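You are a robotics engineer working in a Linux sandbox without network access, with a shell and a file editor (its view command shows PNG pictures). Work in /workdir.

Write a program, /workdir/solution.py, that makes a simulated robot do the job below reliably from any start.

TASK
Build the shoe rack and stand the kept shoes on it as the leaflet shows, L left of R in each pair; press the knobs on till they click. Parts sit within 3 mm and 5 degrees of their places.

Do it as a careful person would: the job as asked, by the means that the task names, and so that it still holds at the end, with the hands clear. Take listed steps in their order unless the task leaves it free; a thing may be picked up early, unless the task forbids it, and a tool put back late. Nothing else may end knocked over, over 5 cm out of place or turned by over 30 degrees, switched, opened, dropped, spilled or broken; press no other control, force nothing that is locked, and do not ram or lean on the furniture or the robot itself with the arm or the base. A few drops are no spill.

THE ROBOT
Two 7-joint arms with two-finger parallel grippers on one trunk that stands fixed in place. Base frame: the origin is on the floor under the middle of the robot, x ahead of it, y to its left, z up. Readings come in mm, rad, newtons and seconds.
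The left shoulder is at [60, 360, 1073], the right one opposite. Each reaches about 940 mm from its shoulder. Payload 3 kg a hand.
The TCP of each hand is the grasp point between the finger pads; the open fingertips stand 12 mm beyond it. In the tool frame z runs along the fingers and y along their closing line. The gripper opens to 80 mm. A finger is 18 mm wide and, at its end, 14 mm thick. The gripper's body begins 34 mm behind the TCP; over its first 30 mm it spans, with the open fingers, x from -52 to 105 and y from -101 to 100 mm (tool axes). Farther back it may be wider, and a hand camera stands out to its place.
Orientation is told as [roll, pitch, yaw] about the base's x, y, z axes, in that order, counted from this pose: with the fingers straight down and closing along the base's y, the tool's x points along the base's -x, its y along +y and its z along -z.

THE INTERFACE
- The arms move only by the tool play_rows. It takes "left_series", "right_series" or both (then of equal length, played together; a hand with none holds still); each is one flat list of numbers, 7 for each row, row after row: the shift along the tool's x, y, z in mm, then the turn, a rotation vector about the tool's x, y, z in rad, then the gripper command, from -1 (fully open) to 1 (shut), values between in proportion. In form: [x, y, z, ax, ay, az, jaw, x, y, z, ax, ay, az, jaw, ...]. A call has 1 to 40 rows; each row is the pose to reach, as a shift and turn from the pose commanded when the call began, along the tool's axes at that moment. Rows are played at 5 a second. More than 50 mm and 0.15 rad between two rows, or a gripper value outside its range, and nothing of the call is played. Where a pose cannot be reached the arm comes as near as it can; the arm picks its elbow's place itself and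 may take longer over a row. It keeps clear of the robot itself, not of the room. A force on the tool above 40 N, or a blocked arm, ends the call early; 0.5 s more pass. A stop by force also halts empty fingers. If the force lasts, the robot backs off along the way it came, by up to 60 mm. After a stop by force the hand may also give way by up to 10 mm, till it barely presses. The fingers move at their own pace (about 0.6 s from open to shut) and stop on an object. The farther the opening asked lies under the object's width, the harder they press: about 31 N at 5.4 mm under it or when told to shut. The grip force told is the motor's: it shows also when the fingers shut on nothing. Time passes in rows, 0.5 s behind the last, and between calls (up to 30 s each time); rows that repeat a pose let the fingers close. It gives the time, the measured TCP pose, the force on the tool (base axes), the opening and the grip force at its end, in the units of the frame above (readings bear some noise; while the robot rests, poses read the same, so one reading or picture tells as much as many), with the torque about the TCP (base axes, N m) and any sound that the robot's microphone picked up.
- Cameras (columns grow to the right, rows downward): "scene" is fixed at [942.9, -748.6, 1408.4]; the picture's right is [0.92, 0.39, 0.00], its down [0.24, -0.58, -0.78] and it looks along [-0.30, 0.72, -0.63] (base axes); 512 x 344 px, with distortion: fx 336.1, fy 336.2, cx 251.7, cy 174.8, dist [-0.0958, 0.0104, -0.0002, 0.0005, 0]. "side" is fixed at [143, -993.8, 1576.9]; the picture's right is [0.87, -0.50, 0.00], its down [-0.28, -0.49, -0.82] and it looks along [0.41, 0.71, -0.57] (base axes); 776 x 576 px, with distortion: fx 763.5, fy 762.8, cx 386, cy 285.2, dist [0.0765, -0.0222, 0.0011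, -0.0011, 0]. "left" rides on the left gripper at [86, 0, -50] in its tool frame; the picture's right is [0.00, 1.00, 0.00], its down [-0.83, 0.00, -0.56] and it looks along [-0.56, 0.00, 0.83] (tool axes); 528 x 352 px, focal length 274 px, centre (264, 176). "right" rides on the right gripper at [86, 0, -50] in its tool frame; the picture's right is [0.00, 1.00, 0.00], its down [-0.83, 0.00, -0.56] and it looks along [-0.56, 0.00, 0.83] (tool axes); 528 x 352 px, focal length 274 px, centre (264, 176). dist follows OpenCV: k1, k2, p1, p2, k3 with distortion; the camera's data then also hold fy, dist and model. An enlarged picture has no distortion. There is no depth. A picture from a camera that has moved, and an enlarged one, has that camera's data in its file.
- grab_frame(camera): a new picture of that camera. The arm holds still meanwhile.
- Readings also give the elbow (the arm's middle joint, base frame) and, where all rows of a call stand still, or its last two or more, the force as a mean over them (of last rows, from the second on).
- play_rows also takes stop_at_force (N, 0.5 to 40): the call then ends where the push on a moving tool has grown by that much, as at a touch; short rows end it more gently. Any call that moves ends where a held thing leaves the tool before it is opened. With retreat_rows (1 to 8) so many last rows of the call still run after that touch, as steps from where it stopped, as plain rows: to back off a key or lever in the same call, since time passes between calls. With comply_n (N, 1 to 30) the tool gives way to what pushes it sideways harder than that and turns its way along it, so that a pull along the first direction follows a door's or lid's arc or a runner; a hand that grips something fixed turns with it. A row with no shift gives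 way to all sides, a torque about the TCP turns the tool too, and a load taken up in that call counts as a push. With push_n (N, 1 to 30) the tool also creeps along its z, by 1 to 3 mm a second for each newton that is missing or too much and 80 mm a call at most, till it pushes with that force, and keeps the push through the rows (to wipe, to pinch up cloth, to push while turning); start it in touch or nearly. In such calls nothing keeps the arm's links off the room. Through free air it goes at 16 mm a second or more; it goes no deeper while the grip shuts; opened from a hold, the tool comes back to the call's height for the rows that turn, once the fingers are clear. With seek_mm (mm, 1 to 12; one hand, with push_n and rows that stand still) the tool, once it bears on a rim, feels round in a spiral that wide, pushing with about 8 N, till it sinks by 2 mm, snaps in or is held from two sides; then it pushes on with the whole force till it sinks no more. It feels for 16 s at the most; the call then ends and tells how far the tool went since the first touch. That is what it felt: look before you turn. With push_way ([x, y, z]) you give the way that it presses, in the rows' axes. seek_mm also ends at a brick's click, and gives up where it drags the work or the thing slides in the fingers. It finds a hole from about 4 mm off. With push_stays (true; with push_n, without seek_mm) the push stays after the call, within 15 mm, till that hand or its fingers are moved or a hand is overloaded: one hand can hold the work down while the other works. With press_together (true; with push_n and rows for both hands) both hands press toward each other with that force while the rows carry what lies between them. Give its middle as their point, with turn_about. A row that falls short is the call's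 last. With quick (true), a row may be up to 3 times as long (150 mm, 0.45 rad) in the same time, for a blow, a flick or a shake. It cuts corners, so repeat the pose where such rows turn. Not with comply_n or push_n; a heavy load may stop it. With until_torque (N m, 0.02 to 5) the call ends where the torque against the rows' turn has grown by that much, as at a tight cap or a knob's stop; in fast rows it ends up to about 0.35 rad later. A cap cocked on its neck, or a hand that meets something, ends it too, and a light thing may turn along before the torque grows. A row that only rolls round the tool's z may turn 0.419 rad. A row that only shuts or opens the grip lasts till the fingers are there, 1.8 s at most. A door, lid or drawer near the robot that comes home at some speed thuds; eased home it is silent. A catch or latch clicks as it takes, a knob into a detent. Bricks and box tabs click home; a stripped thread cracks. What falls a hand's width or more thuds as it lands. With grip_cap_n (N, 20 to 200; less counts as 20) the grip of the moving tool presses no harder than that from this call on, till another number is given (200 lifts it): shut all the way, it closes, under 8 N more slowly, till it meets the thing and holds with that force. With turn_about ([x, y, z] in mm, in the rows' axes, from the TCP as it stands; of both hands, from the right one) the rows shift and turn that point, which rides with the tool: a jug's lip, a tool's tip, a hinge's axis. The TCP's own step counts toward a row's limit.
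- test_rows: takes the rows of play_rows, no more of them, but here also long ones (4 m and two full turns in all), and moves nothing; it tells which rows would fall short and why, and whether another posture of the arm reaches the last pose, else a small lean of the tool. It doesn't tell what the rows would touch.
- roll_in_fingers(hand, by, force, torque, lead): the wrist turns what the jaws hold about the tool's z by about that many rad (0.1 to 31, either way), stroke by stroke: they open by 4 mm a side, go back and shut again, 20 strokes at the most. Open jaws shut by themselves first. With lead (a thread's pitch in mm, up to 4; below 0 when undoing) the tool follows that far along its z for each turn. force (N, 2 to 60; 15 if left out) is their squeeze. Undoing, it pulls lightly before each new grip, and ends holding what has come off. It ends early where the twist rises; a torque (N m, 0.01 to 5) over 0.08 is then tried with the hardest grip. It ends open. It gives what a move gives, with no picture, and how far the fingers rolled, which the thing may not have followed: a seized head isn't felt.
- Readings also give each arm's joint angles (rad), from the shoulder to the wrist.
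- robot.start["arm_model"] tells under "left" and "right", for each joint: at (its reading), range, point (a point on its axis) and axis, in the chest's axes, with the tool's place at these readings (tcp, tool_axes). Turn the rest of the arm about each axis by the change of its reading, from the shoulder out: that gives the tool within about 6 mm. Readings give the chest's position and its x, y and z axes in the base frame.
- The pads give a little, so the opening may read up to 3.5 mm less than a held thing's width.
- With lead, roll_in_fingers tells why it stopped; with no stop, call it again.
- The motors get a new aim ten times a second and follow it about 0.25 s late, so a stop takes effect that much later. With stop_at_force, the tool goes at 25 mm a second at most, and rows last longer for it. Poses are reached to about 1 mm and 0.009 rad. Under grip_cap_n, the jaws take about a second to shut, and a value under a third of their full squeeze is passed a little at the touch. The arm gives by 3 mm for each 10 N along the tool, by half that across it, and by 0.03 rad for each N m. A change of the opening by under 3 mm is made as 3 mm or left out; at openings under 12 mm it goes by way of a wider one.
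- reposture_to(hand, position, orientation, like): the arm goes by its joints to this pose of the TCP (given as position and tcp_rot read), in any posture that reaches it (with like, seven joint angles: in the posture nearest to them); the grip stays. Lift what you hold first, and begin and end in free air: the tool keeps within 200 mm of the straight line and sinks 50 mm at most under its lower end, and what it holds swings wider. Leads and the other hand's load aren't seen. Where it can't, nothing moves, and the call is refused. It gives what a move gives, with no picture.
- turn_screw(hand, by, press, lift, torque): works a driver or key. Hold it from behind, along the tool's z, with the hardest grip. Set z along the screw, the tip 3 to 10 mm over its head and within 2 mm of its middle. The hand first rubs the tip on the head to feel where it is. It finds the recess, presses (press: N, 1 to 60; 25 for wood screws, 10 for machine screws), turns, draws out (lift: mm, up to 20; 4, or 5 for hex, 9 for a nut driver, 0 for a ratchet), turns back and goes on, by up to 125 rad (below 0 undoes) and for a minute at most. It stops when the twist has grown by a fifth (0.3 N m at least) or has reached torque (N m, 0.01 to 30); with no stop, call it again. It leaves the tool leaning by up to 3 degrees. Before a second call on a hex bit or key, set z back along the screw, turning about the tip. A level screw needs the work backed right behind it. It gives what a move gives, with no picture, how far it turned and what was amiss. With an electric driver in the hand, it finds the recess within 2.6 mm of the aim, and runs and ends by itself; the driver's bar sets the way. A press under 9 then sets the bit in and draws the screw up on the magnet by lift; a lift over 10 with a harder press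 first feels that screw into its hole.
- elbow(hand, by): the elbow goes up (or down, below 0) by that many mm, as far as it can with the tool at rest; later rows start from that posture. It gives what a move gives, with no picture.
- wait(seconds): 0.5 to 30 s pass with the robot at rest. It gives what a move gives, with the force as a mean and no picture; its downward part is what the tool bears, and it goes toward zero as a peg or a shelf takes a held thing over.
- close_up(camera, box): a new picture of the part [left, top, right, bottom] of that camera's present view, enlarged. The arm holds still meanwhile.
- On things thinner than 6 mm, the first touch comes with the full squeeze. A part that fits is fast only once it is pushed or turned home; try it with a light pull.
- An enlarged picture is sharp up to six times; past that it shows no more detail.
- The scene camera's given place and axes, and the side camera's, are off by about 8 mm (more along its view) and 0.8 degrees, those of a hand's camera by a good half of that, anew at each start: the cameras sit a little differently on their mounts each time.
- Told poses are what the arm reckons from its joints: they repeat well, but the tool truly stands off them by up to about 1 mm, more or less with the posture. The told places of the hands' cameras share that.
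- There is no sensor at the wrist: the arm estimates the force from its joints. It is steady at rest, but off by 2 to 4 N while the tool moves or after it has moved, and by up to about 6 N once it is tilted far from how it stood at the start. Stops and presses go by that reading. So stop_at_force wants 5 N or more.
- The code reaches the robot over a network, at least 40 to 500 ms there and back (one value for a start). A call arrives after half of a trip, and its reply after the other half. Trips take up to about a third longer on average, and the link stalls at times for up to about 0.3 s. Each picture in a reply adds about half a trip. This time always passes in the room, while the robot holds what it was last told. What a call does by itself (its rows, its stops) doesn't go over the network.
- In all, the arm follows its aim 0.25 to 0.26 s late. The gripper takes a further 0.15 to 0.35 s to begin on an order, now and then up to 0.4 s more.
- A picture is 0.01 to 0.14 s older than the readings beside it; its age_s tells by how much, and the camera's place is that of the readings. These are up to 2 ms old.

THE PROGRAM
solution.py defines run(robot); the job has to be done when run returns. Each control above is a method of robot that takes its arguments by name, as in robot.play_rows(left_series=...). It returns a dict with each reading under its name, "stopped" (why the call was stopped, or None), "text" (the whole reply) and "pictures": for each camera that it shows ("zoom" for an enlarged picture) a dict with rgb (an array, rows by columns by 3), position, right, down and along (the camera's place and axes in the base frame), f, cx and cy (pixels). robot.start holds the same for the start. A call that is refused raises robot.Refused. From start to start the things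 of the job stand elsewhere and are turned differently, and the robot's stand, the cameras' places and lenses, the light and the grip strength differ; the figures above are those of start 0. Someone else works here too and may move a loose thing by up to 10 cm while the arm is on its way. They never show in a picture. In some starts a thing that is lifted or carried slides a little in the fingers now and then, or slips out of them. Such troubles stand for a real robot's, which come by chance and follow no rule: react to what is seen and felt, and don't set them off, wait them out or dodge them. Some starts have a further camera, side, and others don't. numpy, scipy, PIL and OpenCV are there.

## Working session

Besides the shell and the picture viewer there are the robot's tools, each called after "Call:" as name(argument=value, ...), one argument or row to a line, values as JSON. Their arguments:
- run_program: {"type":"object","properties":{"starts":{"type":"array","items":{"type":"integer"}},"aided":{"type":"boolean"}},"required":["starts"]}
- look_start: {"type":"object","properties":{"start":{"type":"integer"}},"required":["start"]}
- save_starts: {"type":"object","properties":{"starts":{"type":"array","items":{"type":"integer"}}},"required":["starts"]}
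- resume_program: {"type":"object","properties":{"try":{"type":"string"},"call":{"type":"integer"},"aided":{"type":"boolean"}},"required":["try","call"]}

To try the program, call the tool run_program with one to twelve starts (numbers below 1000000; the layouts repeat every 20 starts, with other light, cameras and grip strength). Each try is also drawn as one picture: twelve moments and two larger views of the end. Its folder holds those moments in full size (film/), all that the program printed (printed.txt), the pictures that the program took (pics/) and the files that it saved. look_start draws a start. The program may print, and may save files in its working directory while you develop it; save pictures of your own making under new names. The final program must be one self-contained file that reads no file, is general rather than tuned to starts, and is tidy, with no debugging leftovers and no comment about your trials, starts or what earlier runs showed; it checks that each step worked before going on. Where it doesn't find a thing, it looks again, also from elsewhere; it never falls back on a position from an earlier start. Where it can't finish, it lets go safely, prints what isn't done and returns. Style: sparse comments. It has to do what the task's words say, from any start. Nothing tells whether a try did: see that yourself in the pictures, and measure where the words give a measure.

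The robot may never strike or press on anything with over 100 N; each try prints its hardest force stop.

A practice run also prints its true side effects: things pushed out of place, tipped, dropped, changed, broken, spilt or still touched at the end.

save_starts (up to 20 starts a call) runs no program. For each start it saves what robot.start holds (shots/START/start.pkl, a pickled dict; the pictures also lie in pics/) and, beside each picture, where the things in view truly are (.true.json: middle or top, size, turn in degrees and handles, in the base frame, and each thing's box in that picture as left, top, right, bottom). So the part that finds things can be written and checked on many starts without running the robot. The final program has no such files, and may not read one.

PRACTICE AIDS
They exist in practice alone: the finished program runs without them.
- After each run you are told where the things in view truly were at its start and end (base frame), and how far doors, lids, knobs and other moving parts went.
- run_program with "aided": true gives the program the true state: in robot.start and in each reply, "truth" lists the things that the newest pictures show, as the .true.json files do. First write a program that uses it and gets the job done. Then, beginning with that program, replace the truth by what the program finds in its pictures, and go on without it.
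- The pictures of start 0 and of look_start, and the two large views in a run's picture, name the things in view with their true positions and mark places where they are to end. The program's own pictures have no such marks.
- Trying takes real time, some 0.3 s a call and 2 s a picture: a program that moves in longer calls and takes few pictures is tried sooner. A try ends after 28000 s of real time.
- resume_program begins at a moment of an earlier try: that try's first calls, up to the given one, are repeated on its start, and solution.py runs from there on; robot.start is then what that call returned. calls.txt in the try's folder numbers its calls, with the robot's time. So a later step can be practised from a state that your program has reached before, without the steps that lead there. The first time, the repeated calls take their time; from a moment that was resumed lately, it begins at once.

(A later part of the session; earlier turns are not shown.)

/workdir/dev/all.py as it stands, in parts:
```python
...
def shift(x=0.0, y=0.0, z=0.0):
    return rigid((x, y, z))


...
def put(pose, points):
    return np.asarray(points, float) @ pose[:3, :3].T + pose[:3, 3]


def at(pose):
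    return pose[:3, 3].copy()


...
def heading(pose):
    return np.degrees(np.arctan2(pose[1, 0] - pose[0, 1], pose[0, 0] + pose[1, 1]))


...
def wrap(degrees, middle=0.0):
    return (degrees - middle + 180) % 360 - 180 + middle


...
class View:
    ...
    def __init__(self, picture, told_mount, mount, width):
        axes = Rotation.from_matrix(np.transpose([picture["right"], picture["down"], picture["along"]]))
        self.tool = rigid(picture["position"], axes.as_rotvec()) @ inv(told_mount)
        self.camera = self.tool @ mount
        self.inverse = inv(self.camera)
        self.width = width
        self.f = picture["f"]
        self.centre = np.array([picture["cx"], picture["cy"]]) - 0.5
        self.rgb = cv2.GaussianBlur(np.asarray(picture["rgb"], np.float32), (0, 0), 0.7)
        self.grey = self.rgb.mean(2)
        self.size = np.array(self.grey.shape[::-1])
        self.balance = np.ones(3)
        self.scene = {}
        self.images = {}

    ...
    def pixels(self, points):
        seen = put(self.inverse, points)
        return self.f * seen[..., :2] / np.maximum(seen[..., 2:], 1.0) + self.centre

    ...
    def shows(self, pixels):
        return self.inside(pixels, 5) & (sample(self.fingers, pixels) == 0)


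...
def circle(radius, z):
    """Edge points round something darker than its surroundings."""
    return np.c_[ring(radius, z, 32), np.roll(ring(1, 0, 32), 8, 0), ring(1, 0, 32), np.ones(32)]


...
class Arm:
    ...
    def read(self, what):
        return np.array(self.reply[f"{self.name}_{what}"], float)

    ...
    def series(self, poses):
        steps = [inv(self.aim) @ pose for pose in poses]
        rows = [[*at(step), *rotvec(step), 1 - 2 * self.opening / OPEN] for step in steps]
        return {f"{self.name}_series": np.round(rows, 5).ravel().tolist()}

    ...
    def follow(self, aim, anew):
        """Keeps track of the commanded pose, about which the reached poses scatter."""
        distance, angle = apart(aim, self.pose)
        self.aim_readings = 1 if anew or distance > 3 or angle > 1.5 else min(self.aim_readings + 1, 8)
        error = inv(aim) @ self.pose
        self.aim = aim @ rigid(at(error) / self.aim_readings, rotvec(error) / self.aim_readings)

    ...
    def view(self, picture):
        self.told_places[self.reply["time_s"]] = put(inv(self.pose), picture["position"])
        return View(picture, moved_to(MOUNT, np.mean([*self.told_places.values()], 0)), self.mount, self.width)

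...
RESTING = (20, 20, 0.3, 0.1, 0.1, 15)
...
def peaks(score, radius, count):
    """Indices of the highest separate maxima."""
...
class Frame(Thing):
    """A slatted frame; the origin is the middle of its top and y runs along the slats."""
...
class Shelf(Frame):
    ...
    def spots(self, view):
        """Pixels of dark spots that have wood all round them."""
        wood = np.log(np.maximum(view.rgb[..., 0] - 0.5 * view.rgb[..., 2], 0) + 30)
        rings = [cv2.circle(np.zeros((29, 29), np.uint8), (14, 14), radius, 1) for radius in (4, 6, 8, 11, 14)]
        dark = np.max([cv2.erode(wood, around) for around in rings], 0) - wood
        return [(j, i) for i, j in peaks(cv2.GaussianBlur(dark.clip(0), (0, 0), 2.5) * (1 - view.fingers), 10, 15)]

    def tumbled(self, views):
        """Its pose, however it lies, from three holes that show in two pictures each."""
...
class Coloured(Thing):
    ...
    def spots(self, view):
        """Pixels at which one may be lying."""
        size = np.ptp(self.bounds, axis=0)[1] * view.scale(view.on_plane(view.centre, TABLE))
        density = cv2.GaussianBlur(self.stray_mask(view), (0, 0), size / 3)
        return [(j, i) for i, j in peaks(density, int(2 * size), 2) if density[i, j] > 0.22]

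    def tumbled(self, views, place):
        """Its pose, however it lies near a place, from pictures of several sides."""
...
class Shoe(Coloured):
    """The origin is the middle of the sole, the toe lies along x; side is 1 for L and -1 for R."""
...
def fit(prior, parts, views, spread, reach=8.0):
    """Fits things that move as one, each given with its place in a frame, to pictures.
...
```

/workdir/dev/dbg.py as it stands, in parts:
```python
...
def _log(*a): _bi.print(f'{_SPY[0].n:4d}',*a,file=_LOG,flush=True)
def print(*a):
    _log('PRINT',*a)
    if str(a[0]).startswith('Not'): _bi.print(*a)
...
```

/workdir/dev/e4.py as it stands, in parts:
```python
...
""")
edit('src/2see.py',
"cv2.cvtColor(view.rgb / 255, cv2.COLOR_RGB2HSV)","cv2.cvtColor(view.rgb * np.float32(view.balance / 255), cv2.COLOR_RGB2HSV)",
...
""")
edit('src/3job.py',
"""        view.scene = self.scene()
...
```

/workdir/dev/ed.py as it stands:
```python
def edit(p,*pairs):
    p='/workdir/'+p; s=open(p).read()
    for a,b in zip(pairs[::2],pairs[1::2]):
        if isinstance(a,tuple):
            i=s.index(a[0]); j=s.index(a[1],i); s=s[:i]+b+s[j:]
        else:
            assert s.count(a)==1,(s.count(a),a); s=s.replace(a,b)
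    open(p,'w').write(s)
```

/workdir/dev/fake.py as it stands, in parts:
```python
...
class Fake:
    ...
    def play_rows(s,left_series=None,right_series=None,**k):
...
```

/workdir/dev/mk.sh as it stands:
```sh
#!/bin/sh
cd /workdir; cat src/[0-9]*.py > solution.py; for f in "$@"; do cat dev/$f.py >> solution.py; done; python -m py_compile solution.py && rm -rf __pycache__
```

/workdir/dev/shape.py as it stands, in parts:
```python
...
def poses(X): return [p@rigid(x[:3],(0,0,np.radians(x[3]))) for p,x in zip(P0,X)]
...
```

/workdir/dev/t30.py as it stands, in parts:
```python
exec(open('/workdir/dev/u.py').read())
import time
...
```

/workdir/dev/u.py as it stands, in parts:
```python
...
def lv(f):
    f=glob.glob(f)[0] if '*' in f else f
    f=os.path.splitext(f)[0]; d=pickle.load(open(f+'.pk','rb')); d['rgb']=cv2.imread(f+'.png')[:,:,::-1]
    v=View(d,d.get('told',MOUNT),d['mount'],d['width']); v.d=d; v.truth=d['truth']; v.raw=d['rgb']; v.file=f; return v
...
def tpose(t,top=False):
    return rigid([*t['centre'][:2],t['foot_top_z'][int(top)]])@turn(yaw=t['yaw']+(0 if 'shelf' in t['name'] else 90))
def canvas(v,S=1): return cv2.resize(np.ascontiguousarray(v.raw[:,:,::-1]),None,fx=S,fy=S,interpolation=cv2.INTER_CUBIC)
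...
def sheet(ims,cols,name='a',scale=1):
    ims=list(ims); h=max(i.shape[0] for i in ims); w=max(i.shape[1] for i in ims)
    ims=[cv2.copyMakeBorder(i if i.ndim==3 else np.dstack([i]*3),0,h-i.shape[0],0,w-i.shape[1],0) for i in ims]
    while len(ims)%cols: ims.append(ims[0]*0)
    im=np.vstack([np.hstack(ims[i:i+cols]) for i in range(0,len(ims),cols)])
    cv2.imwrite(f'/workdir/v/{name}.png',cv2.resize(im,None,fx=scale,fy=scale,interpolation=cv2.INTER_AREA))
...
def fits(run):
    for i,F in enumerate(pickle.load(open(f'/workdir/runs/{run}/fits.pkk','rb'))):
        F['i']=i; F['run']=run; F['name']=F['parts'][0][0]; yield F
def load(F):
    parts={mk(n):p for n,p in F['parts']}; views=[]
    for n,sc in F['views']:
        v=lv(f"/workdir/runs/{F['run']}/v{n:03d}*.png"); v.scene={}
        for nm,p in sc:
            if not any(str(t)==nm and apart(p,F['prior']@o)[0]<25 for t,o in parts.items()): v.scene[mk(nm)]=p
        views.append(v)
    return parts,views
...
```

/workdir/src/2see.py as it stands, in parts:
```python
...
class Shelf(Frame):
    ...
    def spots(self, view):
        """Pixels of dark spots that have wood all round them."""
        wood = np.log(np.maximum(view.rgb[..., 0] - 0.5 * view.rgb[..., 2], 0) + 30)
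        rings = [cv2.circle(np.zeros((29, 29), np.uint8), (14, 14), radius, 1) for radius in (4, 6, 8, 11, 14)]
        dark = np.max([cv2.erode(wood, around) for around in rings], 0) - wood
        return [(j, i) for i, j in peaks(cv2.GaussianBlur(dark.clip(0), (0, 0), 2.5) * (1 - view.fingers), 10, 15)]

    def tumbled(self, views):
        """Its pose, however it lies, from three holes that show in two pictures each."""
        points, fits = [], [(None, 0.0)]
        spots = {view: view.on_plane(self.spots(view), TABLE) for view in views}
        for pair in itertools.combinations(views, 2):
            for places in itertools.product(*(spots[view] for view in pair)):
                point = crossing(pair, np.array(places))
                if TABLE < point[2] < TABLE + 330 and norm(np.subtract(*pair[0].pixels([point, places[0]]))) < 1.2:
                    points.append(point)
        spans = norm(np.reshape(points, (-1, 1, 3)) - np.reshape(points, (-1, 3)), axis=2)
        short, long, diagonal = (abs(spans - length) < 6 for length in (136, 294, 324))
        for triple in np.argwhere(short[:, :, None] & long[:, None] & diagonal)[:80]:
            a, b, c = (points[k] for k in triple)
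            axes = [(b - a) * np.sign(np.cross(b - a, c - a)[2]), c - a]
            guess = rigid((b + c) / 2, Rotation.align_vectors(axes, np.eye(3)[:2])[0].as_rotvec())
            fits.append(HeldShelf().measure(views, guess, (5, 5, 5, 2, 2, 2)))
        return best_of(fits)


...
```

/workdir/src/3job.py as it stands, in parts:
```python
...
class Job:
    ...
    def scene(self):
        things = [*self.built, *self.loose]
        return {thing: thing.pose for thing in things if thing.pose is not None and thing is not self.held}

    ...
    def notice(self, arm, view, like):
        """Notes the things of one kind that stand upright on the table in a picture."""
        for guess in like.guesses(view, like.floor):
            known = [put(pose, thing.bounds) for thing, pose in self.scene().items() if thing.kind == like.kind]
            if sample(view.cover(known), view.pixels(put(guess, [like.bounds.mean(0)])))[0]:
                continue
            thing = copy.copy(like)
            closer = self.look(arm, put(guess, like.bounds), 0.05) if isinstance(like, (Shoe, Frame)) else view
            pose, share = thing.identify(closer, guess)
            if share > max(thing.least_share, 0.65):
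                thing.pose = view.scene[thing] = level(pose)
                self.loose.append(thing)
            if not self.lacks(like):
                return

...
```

```bash
cd /workdir && cat > dev/t41.py <<'E'
exec(open('/workdir/dev/u.py').read())
S0=copy.deepcopy(Shoe.SLICES['boot'])
cases=[]
for r in sorted(glob.glob('/workdir/runs/035_start*')+glob.glob('/workdir/runs/034_start*')):
    r=os.path.basename(r); last={}
    for F in fits(r):
        if F['name'].startswith('boot') and len(F['views'])==2 and F['share']>0.55 and F['pose'][2,3]<750:
            k=F['views'][0][0]
            if k not in last or last[k]['share']<F['share']: last[k]=F
    for F in last.values(): cases.append((F,*load(F)))
print(len(cases))
for dz in (0,1,-1):
    Shoe.SLICES['boot']=[(s[0]+dz*s[0]/80,*s[1:]) for s in S0]
    A=collections.defaultdict(list)
    for F,parts,views in cases:
        P,s=fit(F['prior'],parts,views,RESTING)
        t=min([t for t in views[0].truth if 'boot' in t['name']],key=lambda t:norm(np.subtract(t['centre'][:2],at(P)[:2])))
        T=tpose(t); e=put(P,(-33,0,80))-put(T,(-33,0,80))
        A[F['name'],int(np.sign((inv(T)@views[1].tool)[1,0]))].append([*(e@T[:3,:3])[:2],wrap(heading(P)-heading(T)),s])
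    for k,v in sorted(A.items()): print(dz,k,len(v),np.mean(v,0),np.std(v,0))
E
OMP_NUM_THREADS=1 python dev/t41.py
```

```text
41
0 ('boot L', -1) 19 [ 0.3   0.58 -0.6   0.85] [0.54 0.64 0.36 0.01]
0 ('boot L', 1) 1 [ 0.62  0.78 -0.66  0.84] [0. 0. 0. 0.]
0 ('boot R', -1) 21 [0.31 0.5  0.06 0.87] [0.66 0.48 0.29 0.03]
1 ('boot L', -1) 19 [ 0.39  0.08 -0.13  0.84] [0.54 0.64 0.33 0.01]
1 ('boot L', 1) 1 [ 0.68  0.72 -0.59  0.83] [0. 0. 0. 0.]
1 ('boot R', -1) 21 [0.33 0.06 0.41 0.84] [0.65 0.49 0.3  0.02]
-1 ('boot L', -1) 19 [ 0.2   1.15 -1.17  0.86] [0.55 0.63 0.36 0.01]
-1 ('boot L', 1) 1 [ 0.52  0.82 -0.71  0.84] [0. 0. 0. 0.]
-1 ('boot R', -1) 21 [ 0.28  0.84 -0.27  0.86] [0.68 0.49 0.31 0.04]
```

```bash
cd /workdir && python - <<'E'
exec(open('dev/ed.py').read())
import re
s=open('src/2see.py').read()
for a,b in ((11.5,11.7),(18.9,19.2),(27.2,27.6),(35.6,36.2),(46.7,47.5),(59.7,60.7),(73.1,74.3),(76.9,78.1),(80.0,81.3)):
    assert s.count(f"({a}, -6")==1,a
    s=s.replace(f"({a}, -6",f"({b}, -6")
open('src/2see.py','w').write(s)
E
cat dev/t31.py; cat dev/x20.py; python - <<'E'
exec(open('/workdir/dev/u.py').read())
for F in fits('035_start112'):
    if 144<F['i']<260 and F['share']>0.6 and F['name']=='shelf': print(F['i'],[v[0] for v in F['views']],round(F['share'],2),at(F['pose']),Rotation.from_matrix(F['pose'][:3,:3]).as_euler('xyz',degrees=True))
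E
```

```text
import sys; sys.path.insert(0,'/workdir/dev'); sys.argv=sys.argv[:1]
exec(open('/workdir/dev/fake.py').read().split('V0=type')[0])
import time
class R:
    def test_rows(s,**k): return {"text":""}
for s in range(20):
    r=R(); r.start=pickle.load(open(f'/workdir/shots/{s}/start.pkl','rb')); J=Job(r); W=layout(s)
    J.base.pose=[w for w in W if w.kind=='base'][0].pose; J.loose=[w for w in W if w.kind!='base']; J.watcher=J.right; o=[]; t=time.time()
    for st in J.todo:
        goal=J.base.pose@st.place
        th=min([w for w in J.loose if str(w)==str(st.like)],key=lambda thing: thing.pose[0, 3] if isinstance(thing, Post) else abs(thing.pose[1, 3] - goal[1, 3]))
        p=J.plan(th,th.pose,goal)
        if p:
            g=th.pose@p.hold; sp=norm((put(g,[(0,0,0),(70,0,0)])-at(J.rest(J.other(p.arm))))[:,:2],axis=1).min()
            o.append(f"{p.arm.name[0]}{heading(g@DOWN):.0f}"+(f"/{lean(g@DOWN):.0f}" if lean(g@DOWN)>1 else '')+('p' if p.width==10.5 else '')+(f'({sp:.0f})' if sp<215 else '')); J.watcher=p.arm
        else: o.append('--')
        J.loose.remove(th); J.built[th]=st.place; th.pose=goal
    print(s,' '.join(o))

_C=collections.Counter(); _R=[None]
def _when(J,t):
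    if _R[0] is None: _R[0]=np.random.default_rng(int(J.left.mount[0,3]*1000))
    r=_R[0]
    if not on_table(t): return None
    _C[str(t)]+=1; n=_C[str(t)]
    if isinstance(t,Shelf) and n<=3:
        y=r.uniform(*[(0,150),(240,330),(160,260)][n-1]); return lambda p:p[1]<y
    if isinstance(t,Shoe) and t.kind!='boot' and n==1: return r.uniform(100,520)
_WHEN[0]=_when
242 [74] 0.85 [666.53 113.77 761.98] [0.   0.   7.99]
256 [74] 0.83 [667.97 114.96 761.95] [0.01 0.   7.49]
```

```bash
cd /workdir && python - <<'E'
exec(open('/workdir/dev/u.py').read())
for F in fits('035_start112'):
    if 144<F['i']<262 and F['share']>0.55: print(F['i'],F['name'],[v[0] for v in F['views']],round(F['share'],2),at(F['pose']),Rotation.from_matrix(F['pose'][:3,:3]).as_euler('xyz',degrees=True))
E
awk '$1>=179 && $1<=203' runs/035_start112/log.txt | cut -c1-140 | grep -v "s0\.[0-5]" | head -30; grep -n "HeldShelf\|tumbled" dev/dbg.py | head
```

```text
242 shelf [74] 0.85 [666.53 113.77 761.98] [0.   0.   7.99]
256 shelf [74] 0.83 [667.97 114.96 761.95] [0.01 0.   7.49]
 201 fit242 notice-identify shelf [74] s0.85 [-0.9 -3.7 -0. ] [0. 0. 3.] err [-33.5  -7.2] z -115.3 yaw -8.0 tilt 0.0/30
 201 fit256 notice-identify shelf [74] s0.83 [ 1.6  1.  -0. ] [ 0.   0.  -0.5] err [-32.  -6.] z -115.3 yaw -8.5 tilt 0.0/30
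 201 PRINT Trouble: no grip took the shelf straight to its place
```

```bash
cd /workdir && cat > dev/t42.py <<'E'
exec(open('/workdir/dev/u.py').read())
views=[lv(f'/workdir/runs/035_start112/v{n:03d}*.png') for n in (62,63,64,75)]
S=Shelf(); ims=[]
for v in views:
    im=canvas(v,1.5)
    for k,p in enumerate(S.spots(v)):
        cv2.circle(im,(int(p[0]*1.5),int(p[1]*1.5)),9,(0,255,0),1); cv2.putText(im,str(k),(int(p[0]*1.5)+9,int(p[1]*1.5)),0,0.4,(0,255,255),1)
    ims.append(im)
sheet(ims,2)
print(S.tumbled(views[:3]))
E
python dev/t42.py
```

```text
(None, 0.0)
```

View /workdir/v/a.png

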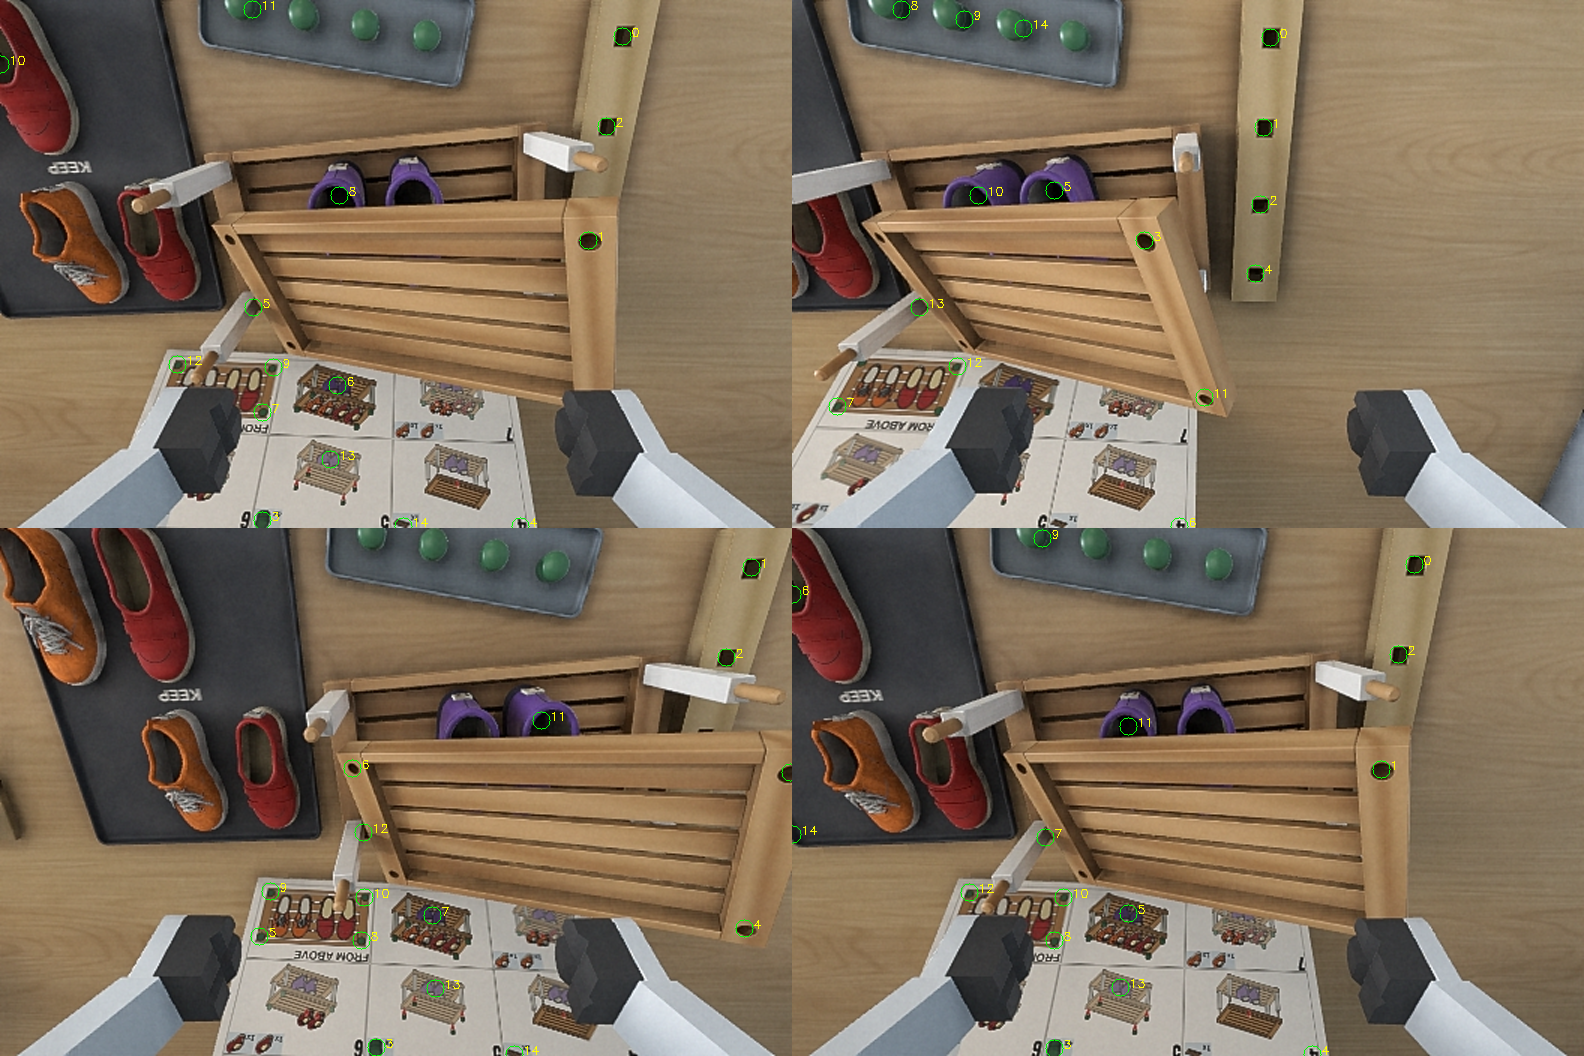

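```bash
cd /workdir && cat > dev/t43.py <<'E'
exec(open('/workdir/dev/u.py').read())
import time,re
cases=[]
for r in sorted(glob.glob('/workdir/runs/0[23]*_start*')):
    fs=sorted(glob.glob(r+'/v*_search-view.pk')); ns=[int(os.path.basename(f)[1:4]) for f in fs]; k=0
    while k+2<len(fs):
        ds=[pickle.load(open(f,'rb')) for f in fs[k:k+3]]
        y=[d['position'][1] for d in ds]
        if ns[k+2]-ns[k]<12 and abs(y[1]-y[0]-130)<30 and abs(y[2]-y[0]+110)<30:
            t=[t for d in ds for t in d['truth'] or [] if 'shelf' in t['name']]
            key=(r,tuple(t[0]['centre'])) if t else None
            if t and key not in [c[0] for c in cases]: cases.append((key,fs[k:k+3],t[0]))
            k+=3
        else: k+=1
pickle.dump(cases,open('/workdir/dev/shelfcases.pk','wb'))
for key,fs,t in cases:
    views=[lv(f) for f in fs]; t0=time.time(); P,s=Shelf().tumbled(views)
    print(key[0][-12:],fs[0][-21:-15],t['centre'],t.get('tilt'),round(s,2),None if P is None else (put(P,(0,0,-11))-t['centre']).round(0),round(time.time()-t0,1))
E
OMP_NUM_THREADS=1 python dev/t43.py
```

```text
/034_start40 0/v072 [795.0, 242.0, 849.0] 39 0.0 None 0.1
/034_start43 3/v064 [681.0, 293.0, 765.0] 5 0.84 [ 1.  1. -1.] 5.1
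/034_start46 6/v064 [574.0, 500.0, 751.0] 0 0.34 [ -99. -161.  138.] 0.2
/034_start46 6/v075 [591.0, 361.0, 842.0] 36 0.0 None 0.1
/034_start48 8/v073 [685.0, 434.0, 768.0] 6 0.79 [-0. -2. -2.] 6.8
/034_start51 1/v069 [636.0, 223.0, 836.0] 33 0.98 [ 0. -1. -0.] 1.3
035_start112 2/v062 [700.0, 121.0, 866.0] 30 0.0 None 0.0
035_start116 6/v062 [509.0, 538.0, 751.0] 0 0.96 [-0. -0. -2.] 7.8
```

```bash
cd /workdir && grep -H "PRINT DROP shelf" runs/*/log.txt | sed -e 's/runs\///; s/\/log.txt//; s/PRINT DROP shelf//; s/  */ /g' | cut -c1-90; sed -i 's/round(s,2),None/round(s,2),None/' dev/t43.py
```

```text
022_start49: 168 [-77.9 253.5 212.4] 0.0 None
022_start61: 162 [-34.4 112.7 213.5] 0.0 None
022_start65: 170 [-34.4 112.3 212.8] 0.0 None
022_start66: 175 [-13.6 41.7 212.7] 0.0 None
022_start68: 165 [ -5.7 18.4 212.8] 0.0 None
022_start70: 160 [-34.4 112.5 211.6] 0.0 None
022_start73: 164 [-20.8 65.3 213.3] 0.0 None
022_start77: 173 [-70.1 230.1 197.4] 0.0 None
023_start60: 219 [ 0.8 46.7 203.3] 0.0 None
023_start60: 323 [ 1.9 231.3 204.1] 0.0 None
023_start63: 177 [ 0.1 20.7 203.1] 0.0 None
023_start64: 197 [ 0.6 99.7 203.6] 0.0 None
023_start67: 175 [ 0.4 125.8 203.6] 0.0 None
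023_start76: 182 [ 0.3 99.7 203.2] 0.0 None
023_start76: 231 [ 1.2 258.1 203.6] 0.0 None
023_start76: 286 [ 0.7 179.5 203.4] 0.0 None
034_start40: 214 [ 2.1 233.3 203.7] 0.0 None
034_start43: 188 [ 16.9 337.3 203. ] 0.0 thud
034_start46: 207 [ 1. 258.7 203. ] 0.0 None
034_start48: 225 [ 15.9 336.2 202.9] 0.0 thud
034_start51: 202 [ 2. 284.2 203.9] 0.0 None
```

```bash
cd /workdir && cat > dev/t44.py <<'E'
exec(open('/workdir/dev/u.py').read())
ims=[]
for r in sys.argv[1:]:
    seen=[]
    for f in sorted(glob.glob(f'/workdir/runs/{r}/v*_search-view.pk')):
        d=pickle.load(open(f,'rb')); t=[t for t in d['truth'] or [] if 'shelf' in t['name']]
        if t and t[0]['centre'][2]>775 and not any(norm(np.subtract(t[0]['centre'],c))<25 for c in seen):
            seen.append(t[0]['centre']); im=cv2.imread(f[:-2]+'png'); cv2.putText(im,f"{r} {f[-19:-15]} {t[0].get('tilt')}",(3,14),0,0.5,(0,255,255),1); ims.append(im)
sheet(ims,4,scale=0.75)
E
python dev/t44.py 022_start{49,61,65,66,68,70,73,77} 023_start{60,63,64,67,76} 034_start{40,46,51}
```

```text
(no output)
```

View /workdir/v/a.png

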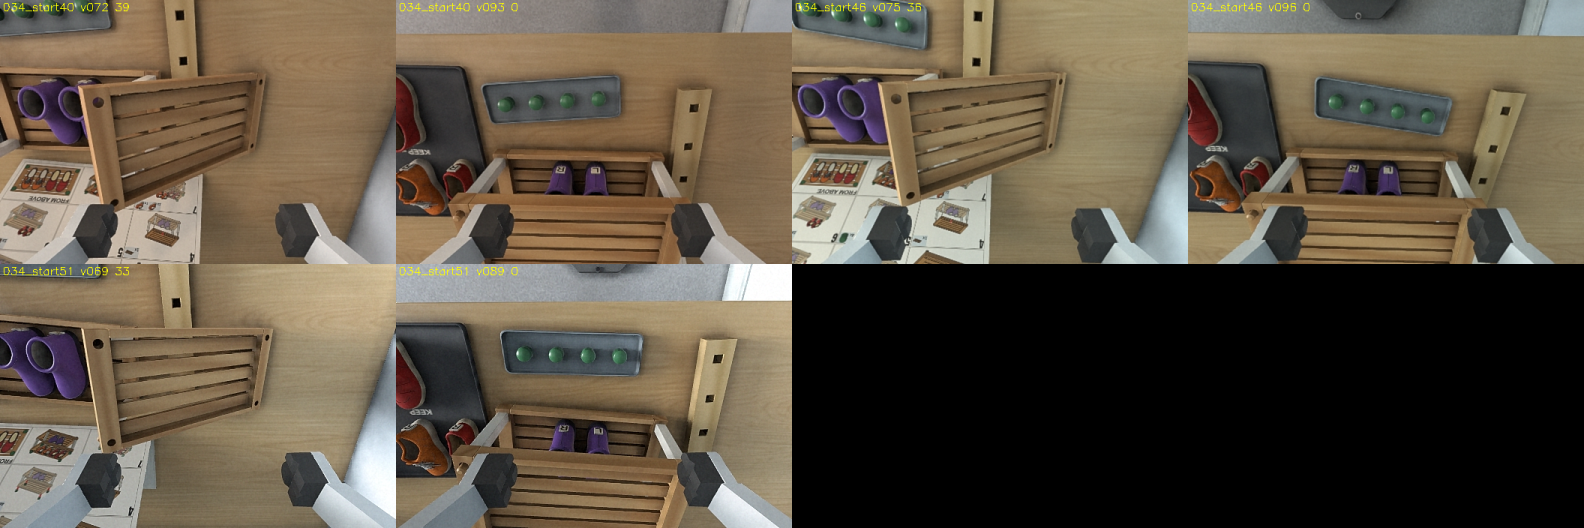

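```bash
cd /workdir && cat > dev/t45.py <<'E'
exec(open('/workdir/dev/u.py').read())
import time
cases=pickle.load(open('/workdir/dev/shelfcases.pk','rb'))
def spots(view,blur,n,radii=(4,6,8,11,14),mix=0.5):
    wood = np.log(np.maximum(view.rgb[..., 0] - mix * view.rgb[..., 2], 0) + 30)
    rings = [cv2.circle(np.zeros((29, 29), np.uint8), (14, 14), radius, 1) for radius in radii]
    dark = np.max([cv2.erode(wood, around) for around in rings], 0) - wood
    return [(j, i) for i, j in peaks(cv2.GaussianBlur(dark.clip(0), (0, 0), blur) * (1 - view.fingers), 10, n)]
Shelf.spots=lambda s,v:spots(v,1.5,30)
for key,fs,t in cases:
    views=[lv(f) for f in fs]; t0=time.time(); P,s=Shelf().tumbled(views)
    print(key[0][-12:],t.get('tilt'),round(s,2),None if P is None else (put(P,(0,0,-11))-t['centre']).round(0),round(time.time()-t0,1))
    if s>0.6:
        for blur in (2.5,1.5,1.0):
            o=[]
            for v in views:
                sp=np.array(spots(v,blur,60)); px=v.pixels(put(P,Frame.CORNERS)); d=norm(sp[None]-px[:,None],axis=2)
                o.append(' '.join((f'{k:2d}({e:.0f})' if e<5 else '  X  ') if sh else '  -  ' for k,e,sh in zip(d.argmin(1),d.min(1),v.shows(px))))
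            print('    ',blur,' | '.join(o))
E
OMP_NUM_THREADS=1 python dev/t45.py
```

```text
/034_start40 39 0.97 [-1.  0. -0.] 0.4
     2.5   -   26(1)  3(2) 25(2) |  2(0) 10(1)   -    5(1) |  3(2) 43(1)  2(2)   X  
     1.5   -   19(1)  3(4) 18(2) |  2(1)  7(1)   -    4(1) |  3(2) 36(1)  2(2)   X  
     1.0   -   13(1)  2(4) 14(2) |  2(2)  5(1)   -    4(1) |  3(2) 33(1)  2(3)   X  
/034_start43 5 0.84 [ 1.  1. -1.] 5.1
     2.5  3(1)  4(0)  8(1)  9(1) |  3(2)  2(2)  6(0)  5(1) |  2(0)  3(1) 14(1)  9(1)
     1.5  2(1)  3(0)  5(1)  6(1) |  3(2)  2(2)  5(0)  4(1) |  3(1)  2(1) 10(1)  4(1)
     1.0  3(1)  2(0)  5(1)  4(1) |  3(2)  2(2)  5(0)  4(1) |  4(1)  2(1)  9(1)  3(1)
/034_start46 0 0.78 [-1.  0. -2.] 5.2
     2.5 18(1)  5(0) 15(2)  3(1) |  9(1)  4(1)  8(1)  5(1) | 21(0)  5(1) 22(1)  4(2)
     1.5 15(1)  5(1) 10(2)  2(1) |  8(1)  2(1)  7(1)  5(1) | 13(1)  5(1) 12(1)  3(2)
     1.0 12(1)  4(1)  7(2)  2(1) |  7(1)  0(1)  6(1)  5(1) | 11(1)  5(1)  9(1)  2(2)
/034_start46 36 0.93 [-1.  0. -0.] 0.5
     2.5 26(1)  3(1) 25(1)  2(1) |  4(1)   -   14(1)  2(1) |   X    2(2)   X    3(2)
     1.5 23(1)  3(2) 21(1)  2(1) |  4(1)   -   11(1)  2(1) | 58(2)  2(3) 53(0)  3(2)
     1.0 17(1)  4(3) 16(1)  2(2) |  4(1)   -    8(1)  3(1) | 54(2)  2(3) 47(0)  3(2)
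/034_start48 6 0.79 [-0. -2. -1.] 4.9
     2.5  7(1)  8(1)  4(0)  3(1) |  4(2)  5(1)  3(1)  2(1) |  7(1)  8(1)  3(1)  5(1)
     1.5  5(1)  6(1)  2(0)  3(1) |  4(2)  5(1)  3(1)  2(1) |  5(1)  6(1)  2(1)  4(1)
     1.0  4(1)  6(1)  2(0)  3(1) |  4(2)  5(1)  3(1)  2(1) |  5(1)  6(1)  2(1)  3(1)
/034_start51 33 0.98 [ 0. -1. -0.] 3.2
     2.5  2(1) 12(1)  1(2)  6(0) |  1(1)  4(1)   -    3(0) |  2(1) 20(0)  1(2) 12(1)
     1.5  2(1)  9(1)  1(3)  5(1) |  1(1)  3(1)   -    2(0) |  2(1) 16(0)  1(2) 12(1)
     1.0  2(2)  7(1)  1(3)  4(1) |  3(2)  1(1)   -    2(0) |  2(2) 14(0)  1(3)  9(1)
035_start112 30 0.99 [ 0. -2. -1.] 0.6
     2.5  1(1) 32(1)   -   46(2) |  3(2) 58(1) 11(2)   X   |   -    6(0)  4(2) 27(0)
     1.5  1(2) 27(1)   -   37(1) |  3(2) 44(1)  8(2)   X   |   -    3(0)  5(2) 19(0)
     1.0  2(3) 20(1)   -   30(1) |  3(2) 36(1)  7(2)   X   |   -    3(0)  7(2) 17(0)
035_start116 0 0.96 [-0. -0. -2.] 4.9
     2.5  3(1)  9(1)  5(1)  8(1) |  5(1)  9(1)  2(0)  8(0) |  4(1)  9(0)  5(1) 12(1)
     1.5  1(1)  8(1)  5(1)  7(1) |  4(1)  9(1)  0(1)  8(0) |  3(1)  6(0)  5(1)  9(1)
     1.0  0(0)  7(1)  5(1)  6(1) |  2(1)  9(1)  0(1)  8(0) |  3(1)  6(0)  5(1)  7(1)
```

```bash
cd /workdir && python - <<'E'
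exec(open('dev/ed.py').read())
edit('src/2see.py',"(0, 0), 2.5) * (1 - view.fingers), 10, 15)]","(0, 0), 1.2) * (1 - view.fingers), 10, 35)]",
"""        short, long, diagonal = (abs(spans - length) < 6 for length in (136, 294, 324))
        for triple in np.argwhere(short[:, :, None] & long[:, None] & diagonal)[:80]:
""","""        short, long, diagonal = (abs(spans - length) for length in (136, 294, 324))
        triples = [(max(short[a, b], long[a, c], diagonal[b, c]), a, b, c) for a, b in np.argwhere(short < 6)
                   for c in np.flatnonzero((long[a] < 6) & (diagonal[b] < 6))]
        for _, *triple in sorted(triples)[:80]:
""")
edit('src/3job.py',"""            known = [put(pose, thing.bounds) for thing, pose in self.scene().items() if thing.kind == like.kind]
""","""            known = [put(pose, thing.bounds) for thing, pose in self.scene().items()
                     if thing.kind == like.kind or (thing is self.base and isinstance(like, Shelf))]
""")
E
OMP_NUM_THREADS=1 python dev/t43.py
cat > dev/x24.py <<'E'

# the shelf falls in mid-carry over the rack; the job ends after the shelf
_R=[None]; _N=[0]; _Y=[None]; _ji=Job.__init__; _pl=Arm.play
def _jinit(s,r): _ji(s,r); _JOB[0]=s; s.todo=s.todo[:7]
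Job.__init__=_jinit
def _play(a,poses,**k):
    J=_JOB[0]
    if J.holder is a and isinstance(J.held,Shelf) and not k and _N[0]<1:
        if _R[0] is None: _R[0]=np.random.default_rng(int(J.left.mount[0,3]*1000)); _Y[0]=_R[0].uniform(30,220)
        rel=np.array([at(inv(J.base.pose)@p@J.in_hand) for p in poses]); hit=rel[:,1]<_Y[0]
        if hit.any() and not hit[0]:
            i=int(np.argmax(hit)); _N[0]+=1; ps=poses[:i+4]; s=a.series(ps); rows=np.reshape(s['left_series'],(-1,7)); rows[i:,6]=1-2*13/80
            a.reply=a.robot.play_rows(left_series=rows.ravel().tolist()); a.follow(ps[-1],True); a.opening=13; _pl(a,[a.aim]*3); a.opening=0; _pl(a,[shift(z=8)@a.aim]*4)
            _log('PRINT DROP shelf',rel[i],a.width)
            return 'the held thing left the tool'
    return _pl(a,poses,**k)
Arm.play=_play
E
dev/mk.sh dbg x24; df -h /workdir | tail -1
```

```text
/034_start40 0/v072 [795.0, 242.0, 849.0] 39 0.97 [-1.  0. -0.] 2.2
/034_start43 3/v064 [681.0, 293.0, 765.0] 5 0.84 [ 1.  1. -1.] 8.8
/034_start46 6/v064 [574.0, 500.0, 751.0] 0 0.78 [-1.  0. -2.] 8.6
/034_start46 6/v075 [591.0, 361.0, 842.0] 36 0.93 [-1.  0. -0.] 0.8
/034_start48 8/v073 [685.0, 434.0, 768.0] 6 0.79 [-0. -2. -1.] 7.4
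/034_start51 1/v069 [636.0, 223.0, 836.0] 33 0.98 [ 0. -1. -0.] 2.9
035_start112 2/v062 [700.0, 121.0, 866.0] 30 0.99 [ 0. -2. -1.] 1.0
035_start116 6/v062 [509.0, 538.0, 751.0] 0 0.96 [-0. -0. -2.] 4.0
/dev/vda        252G  9.2G   73G  12% /
```

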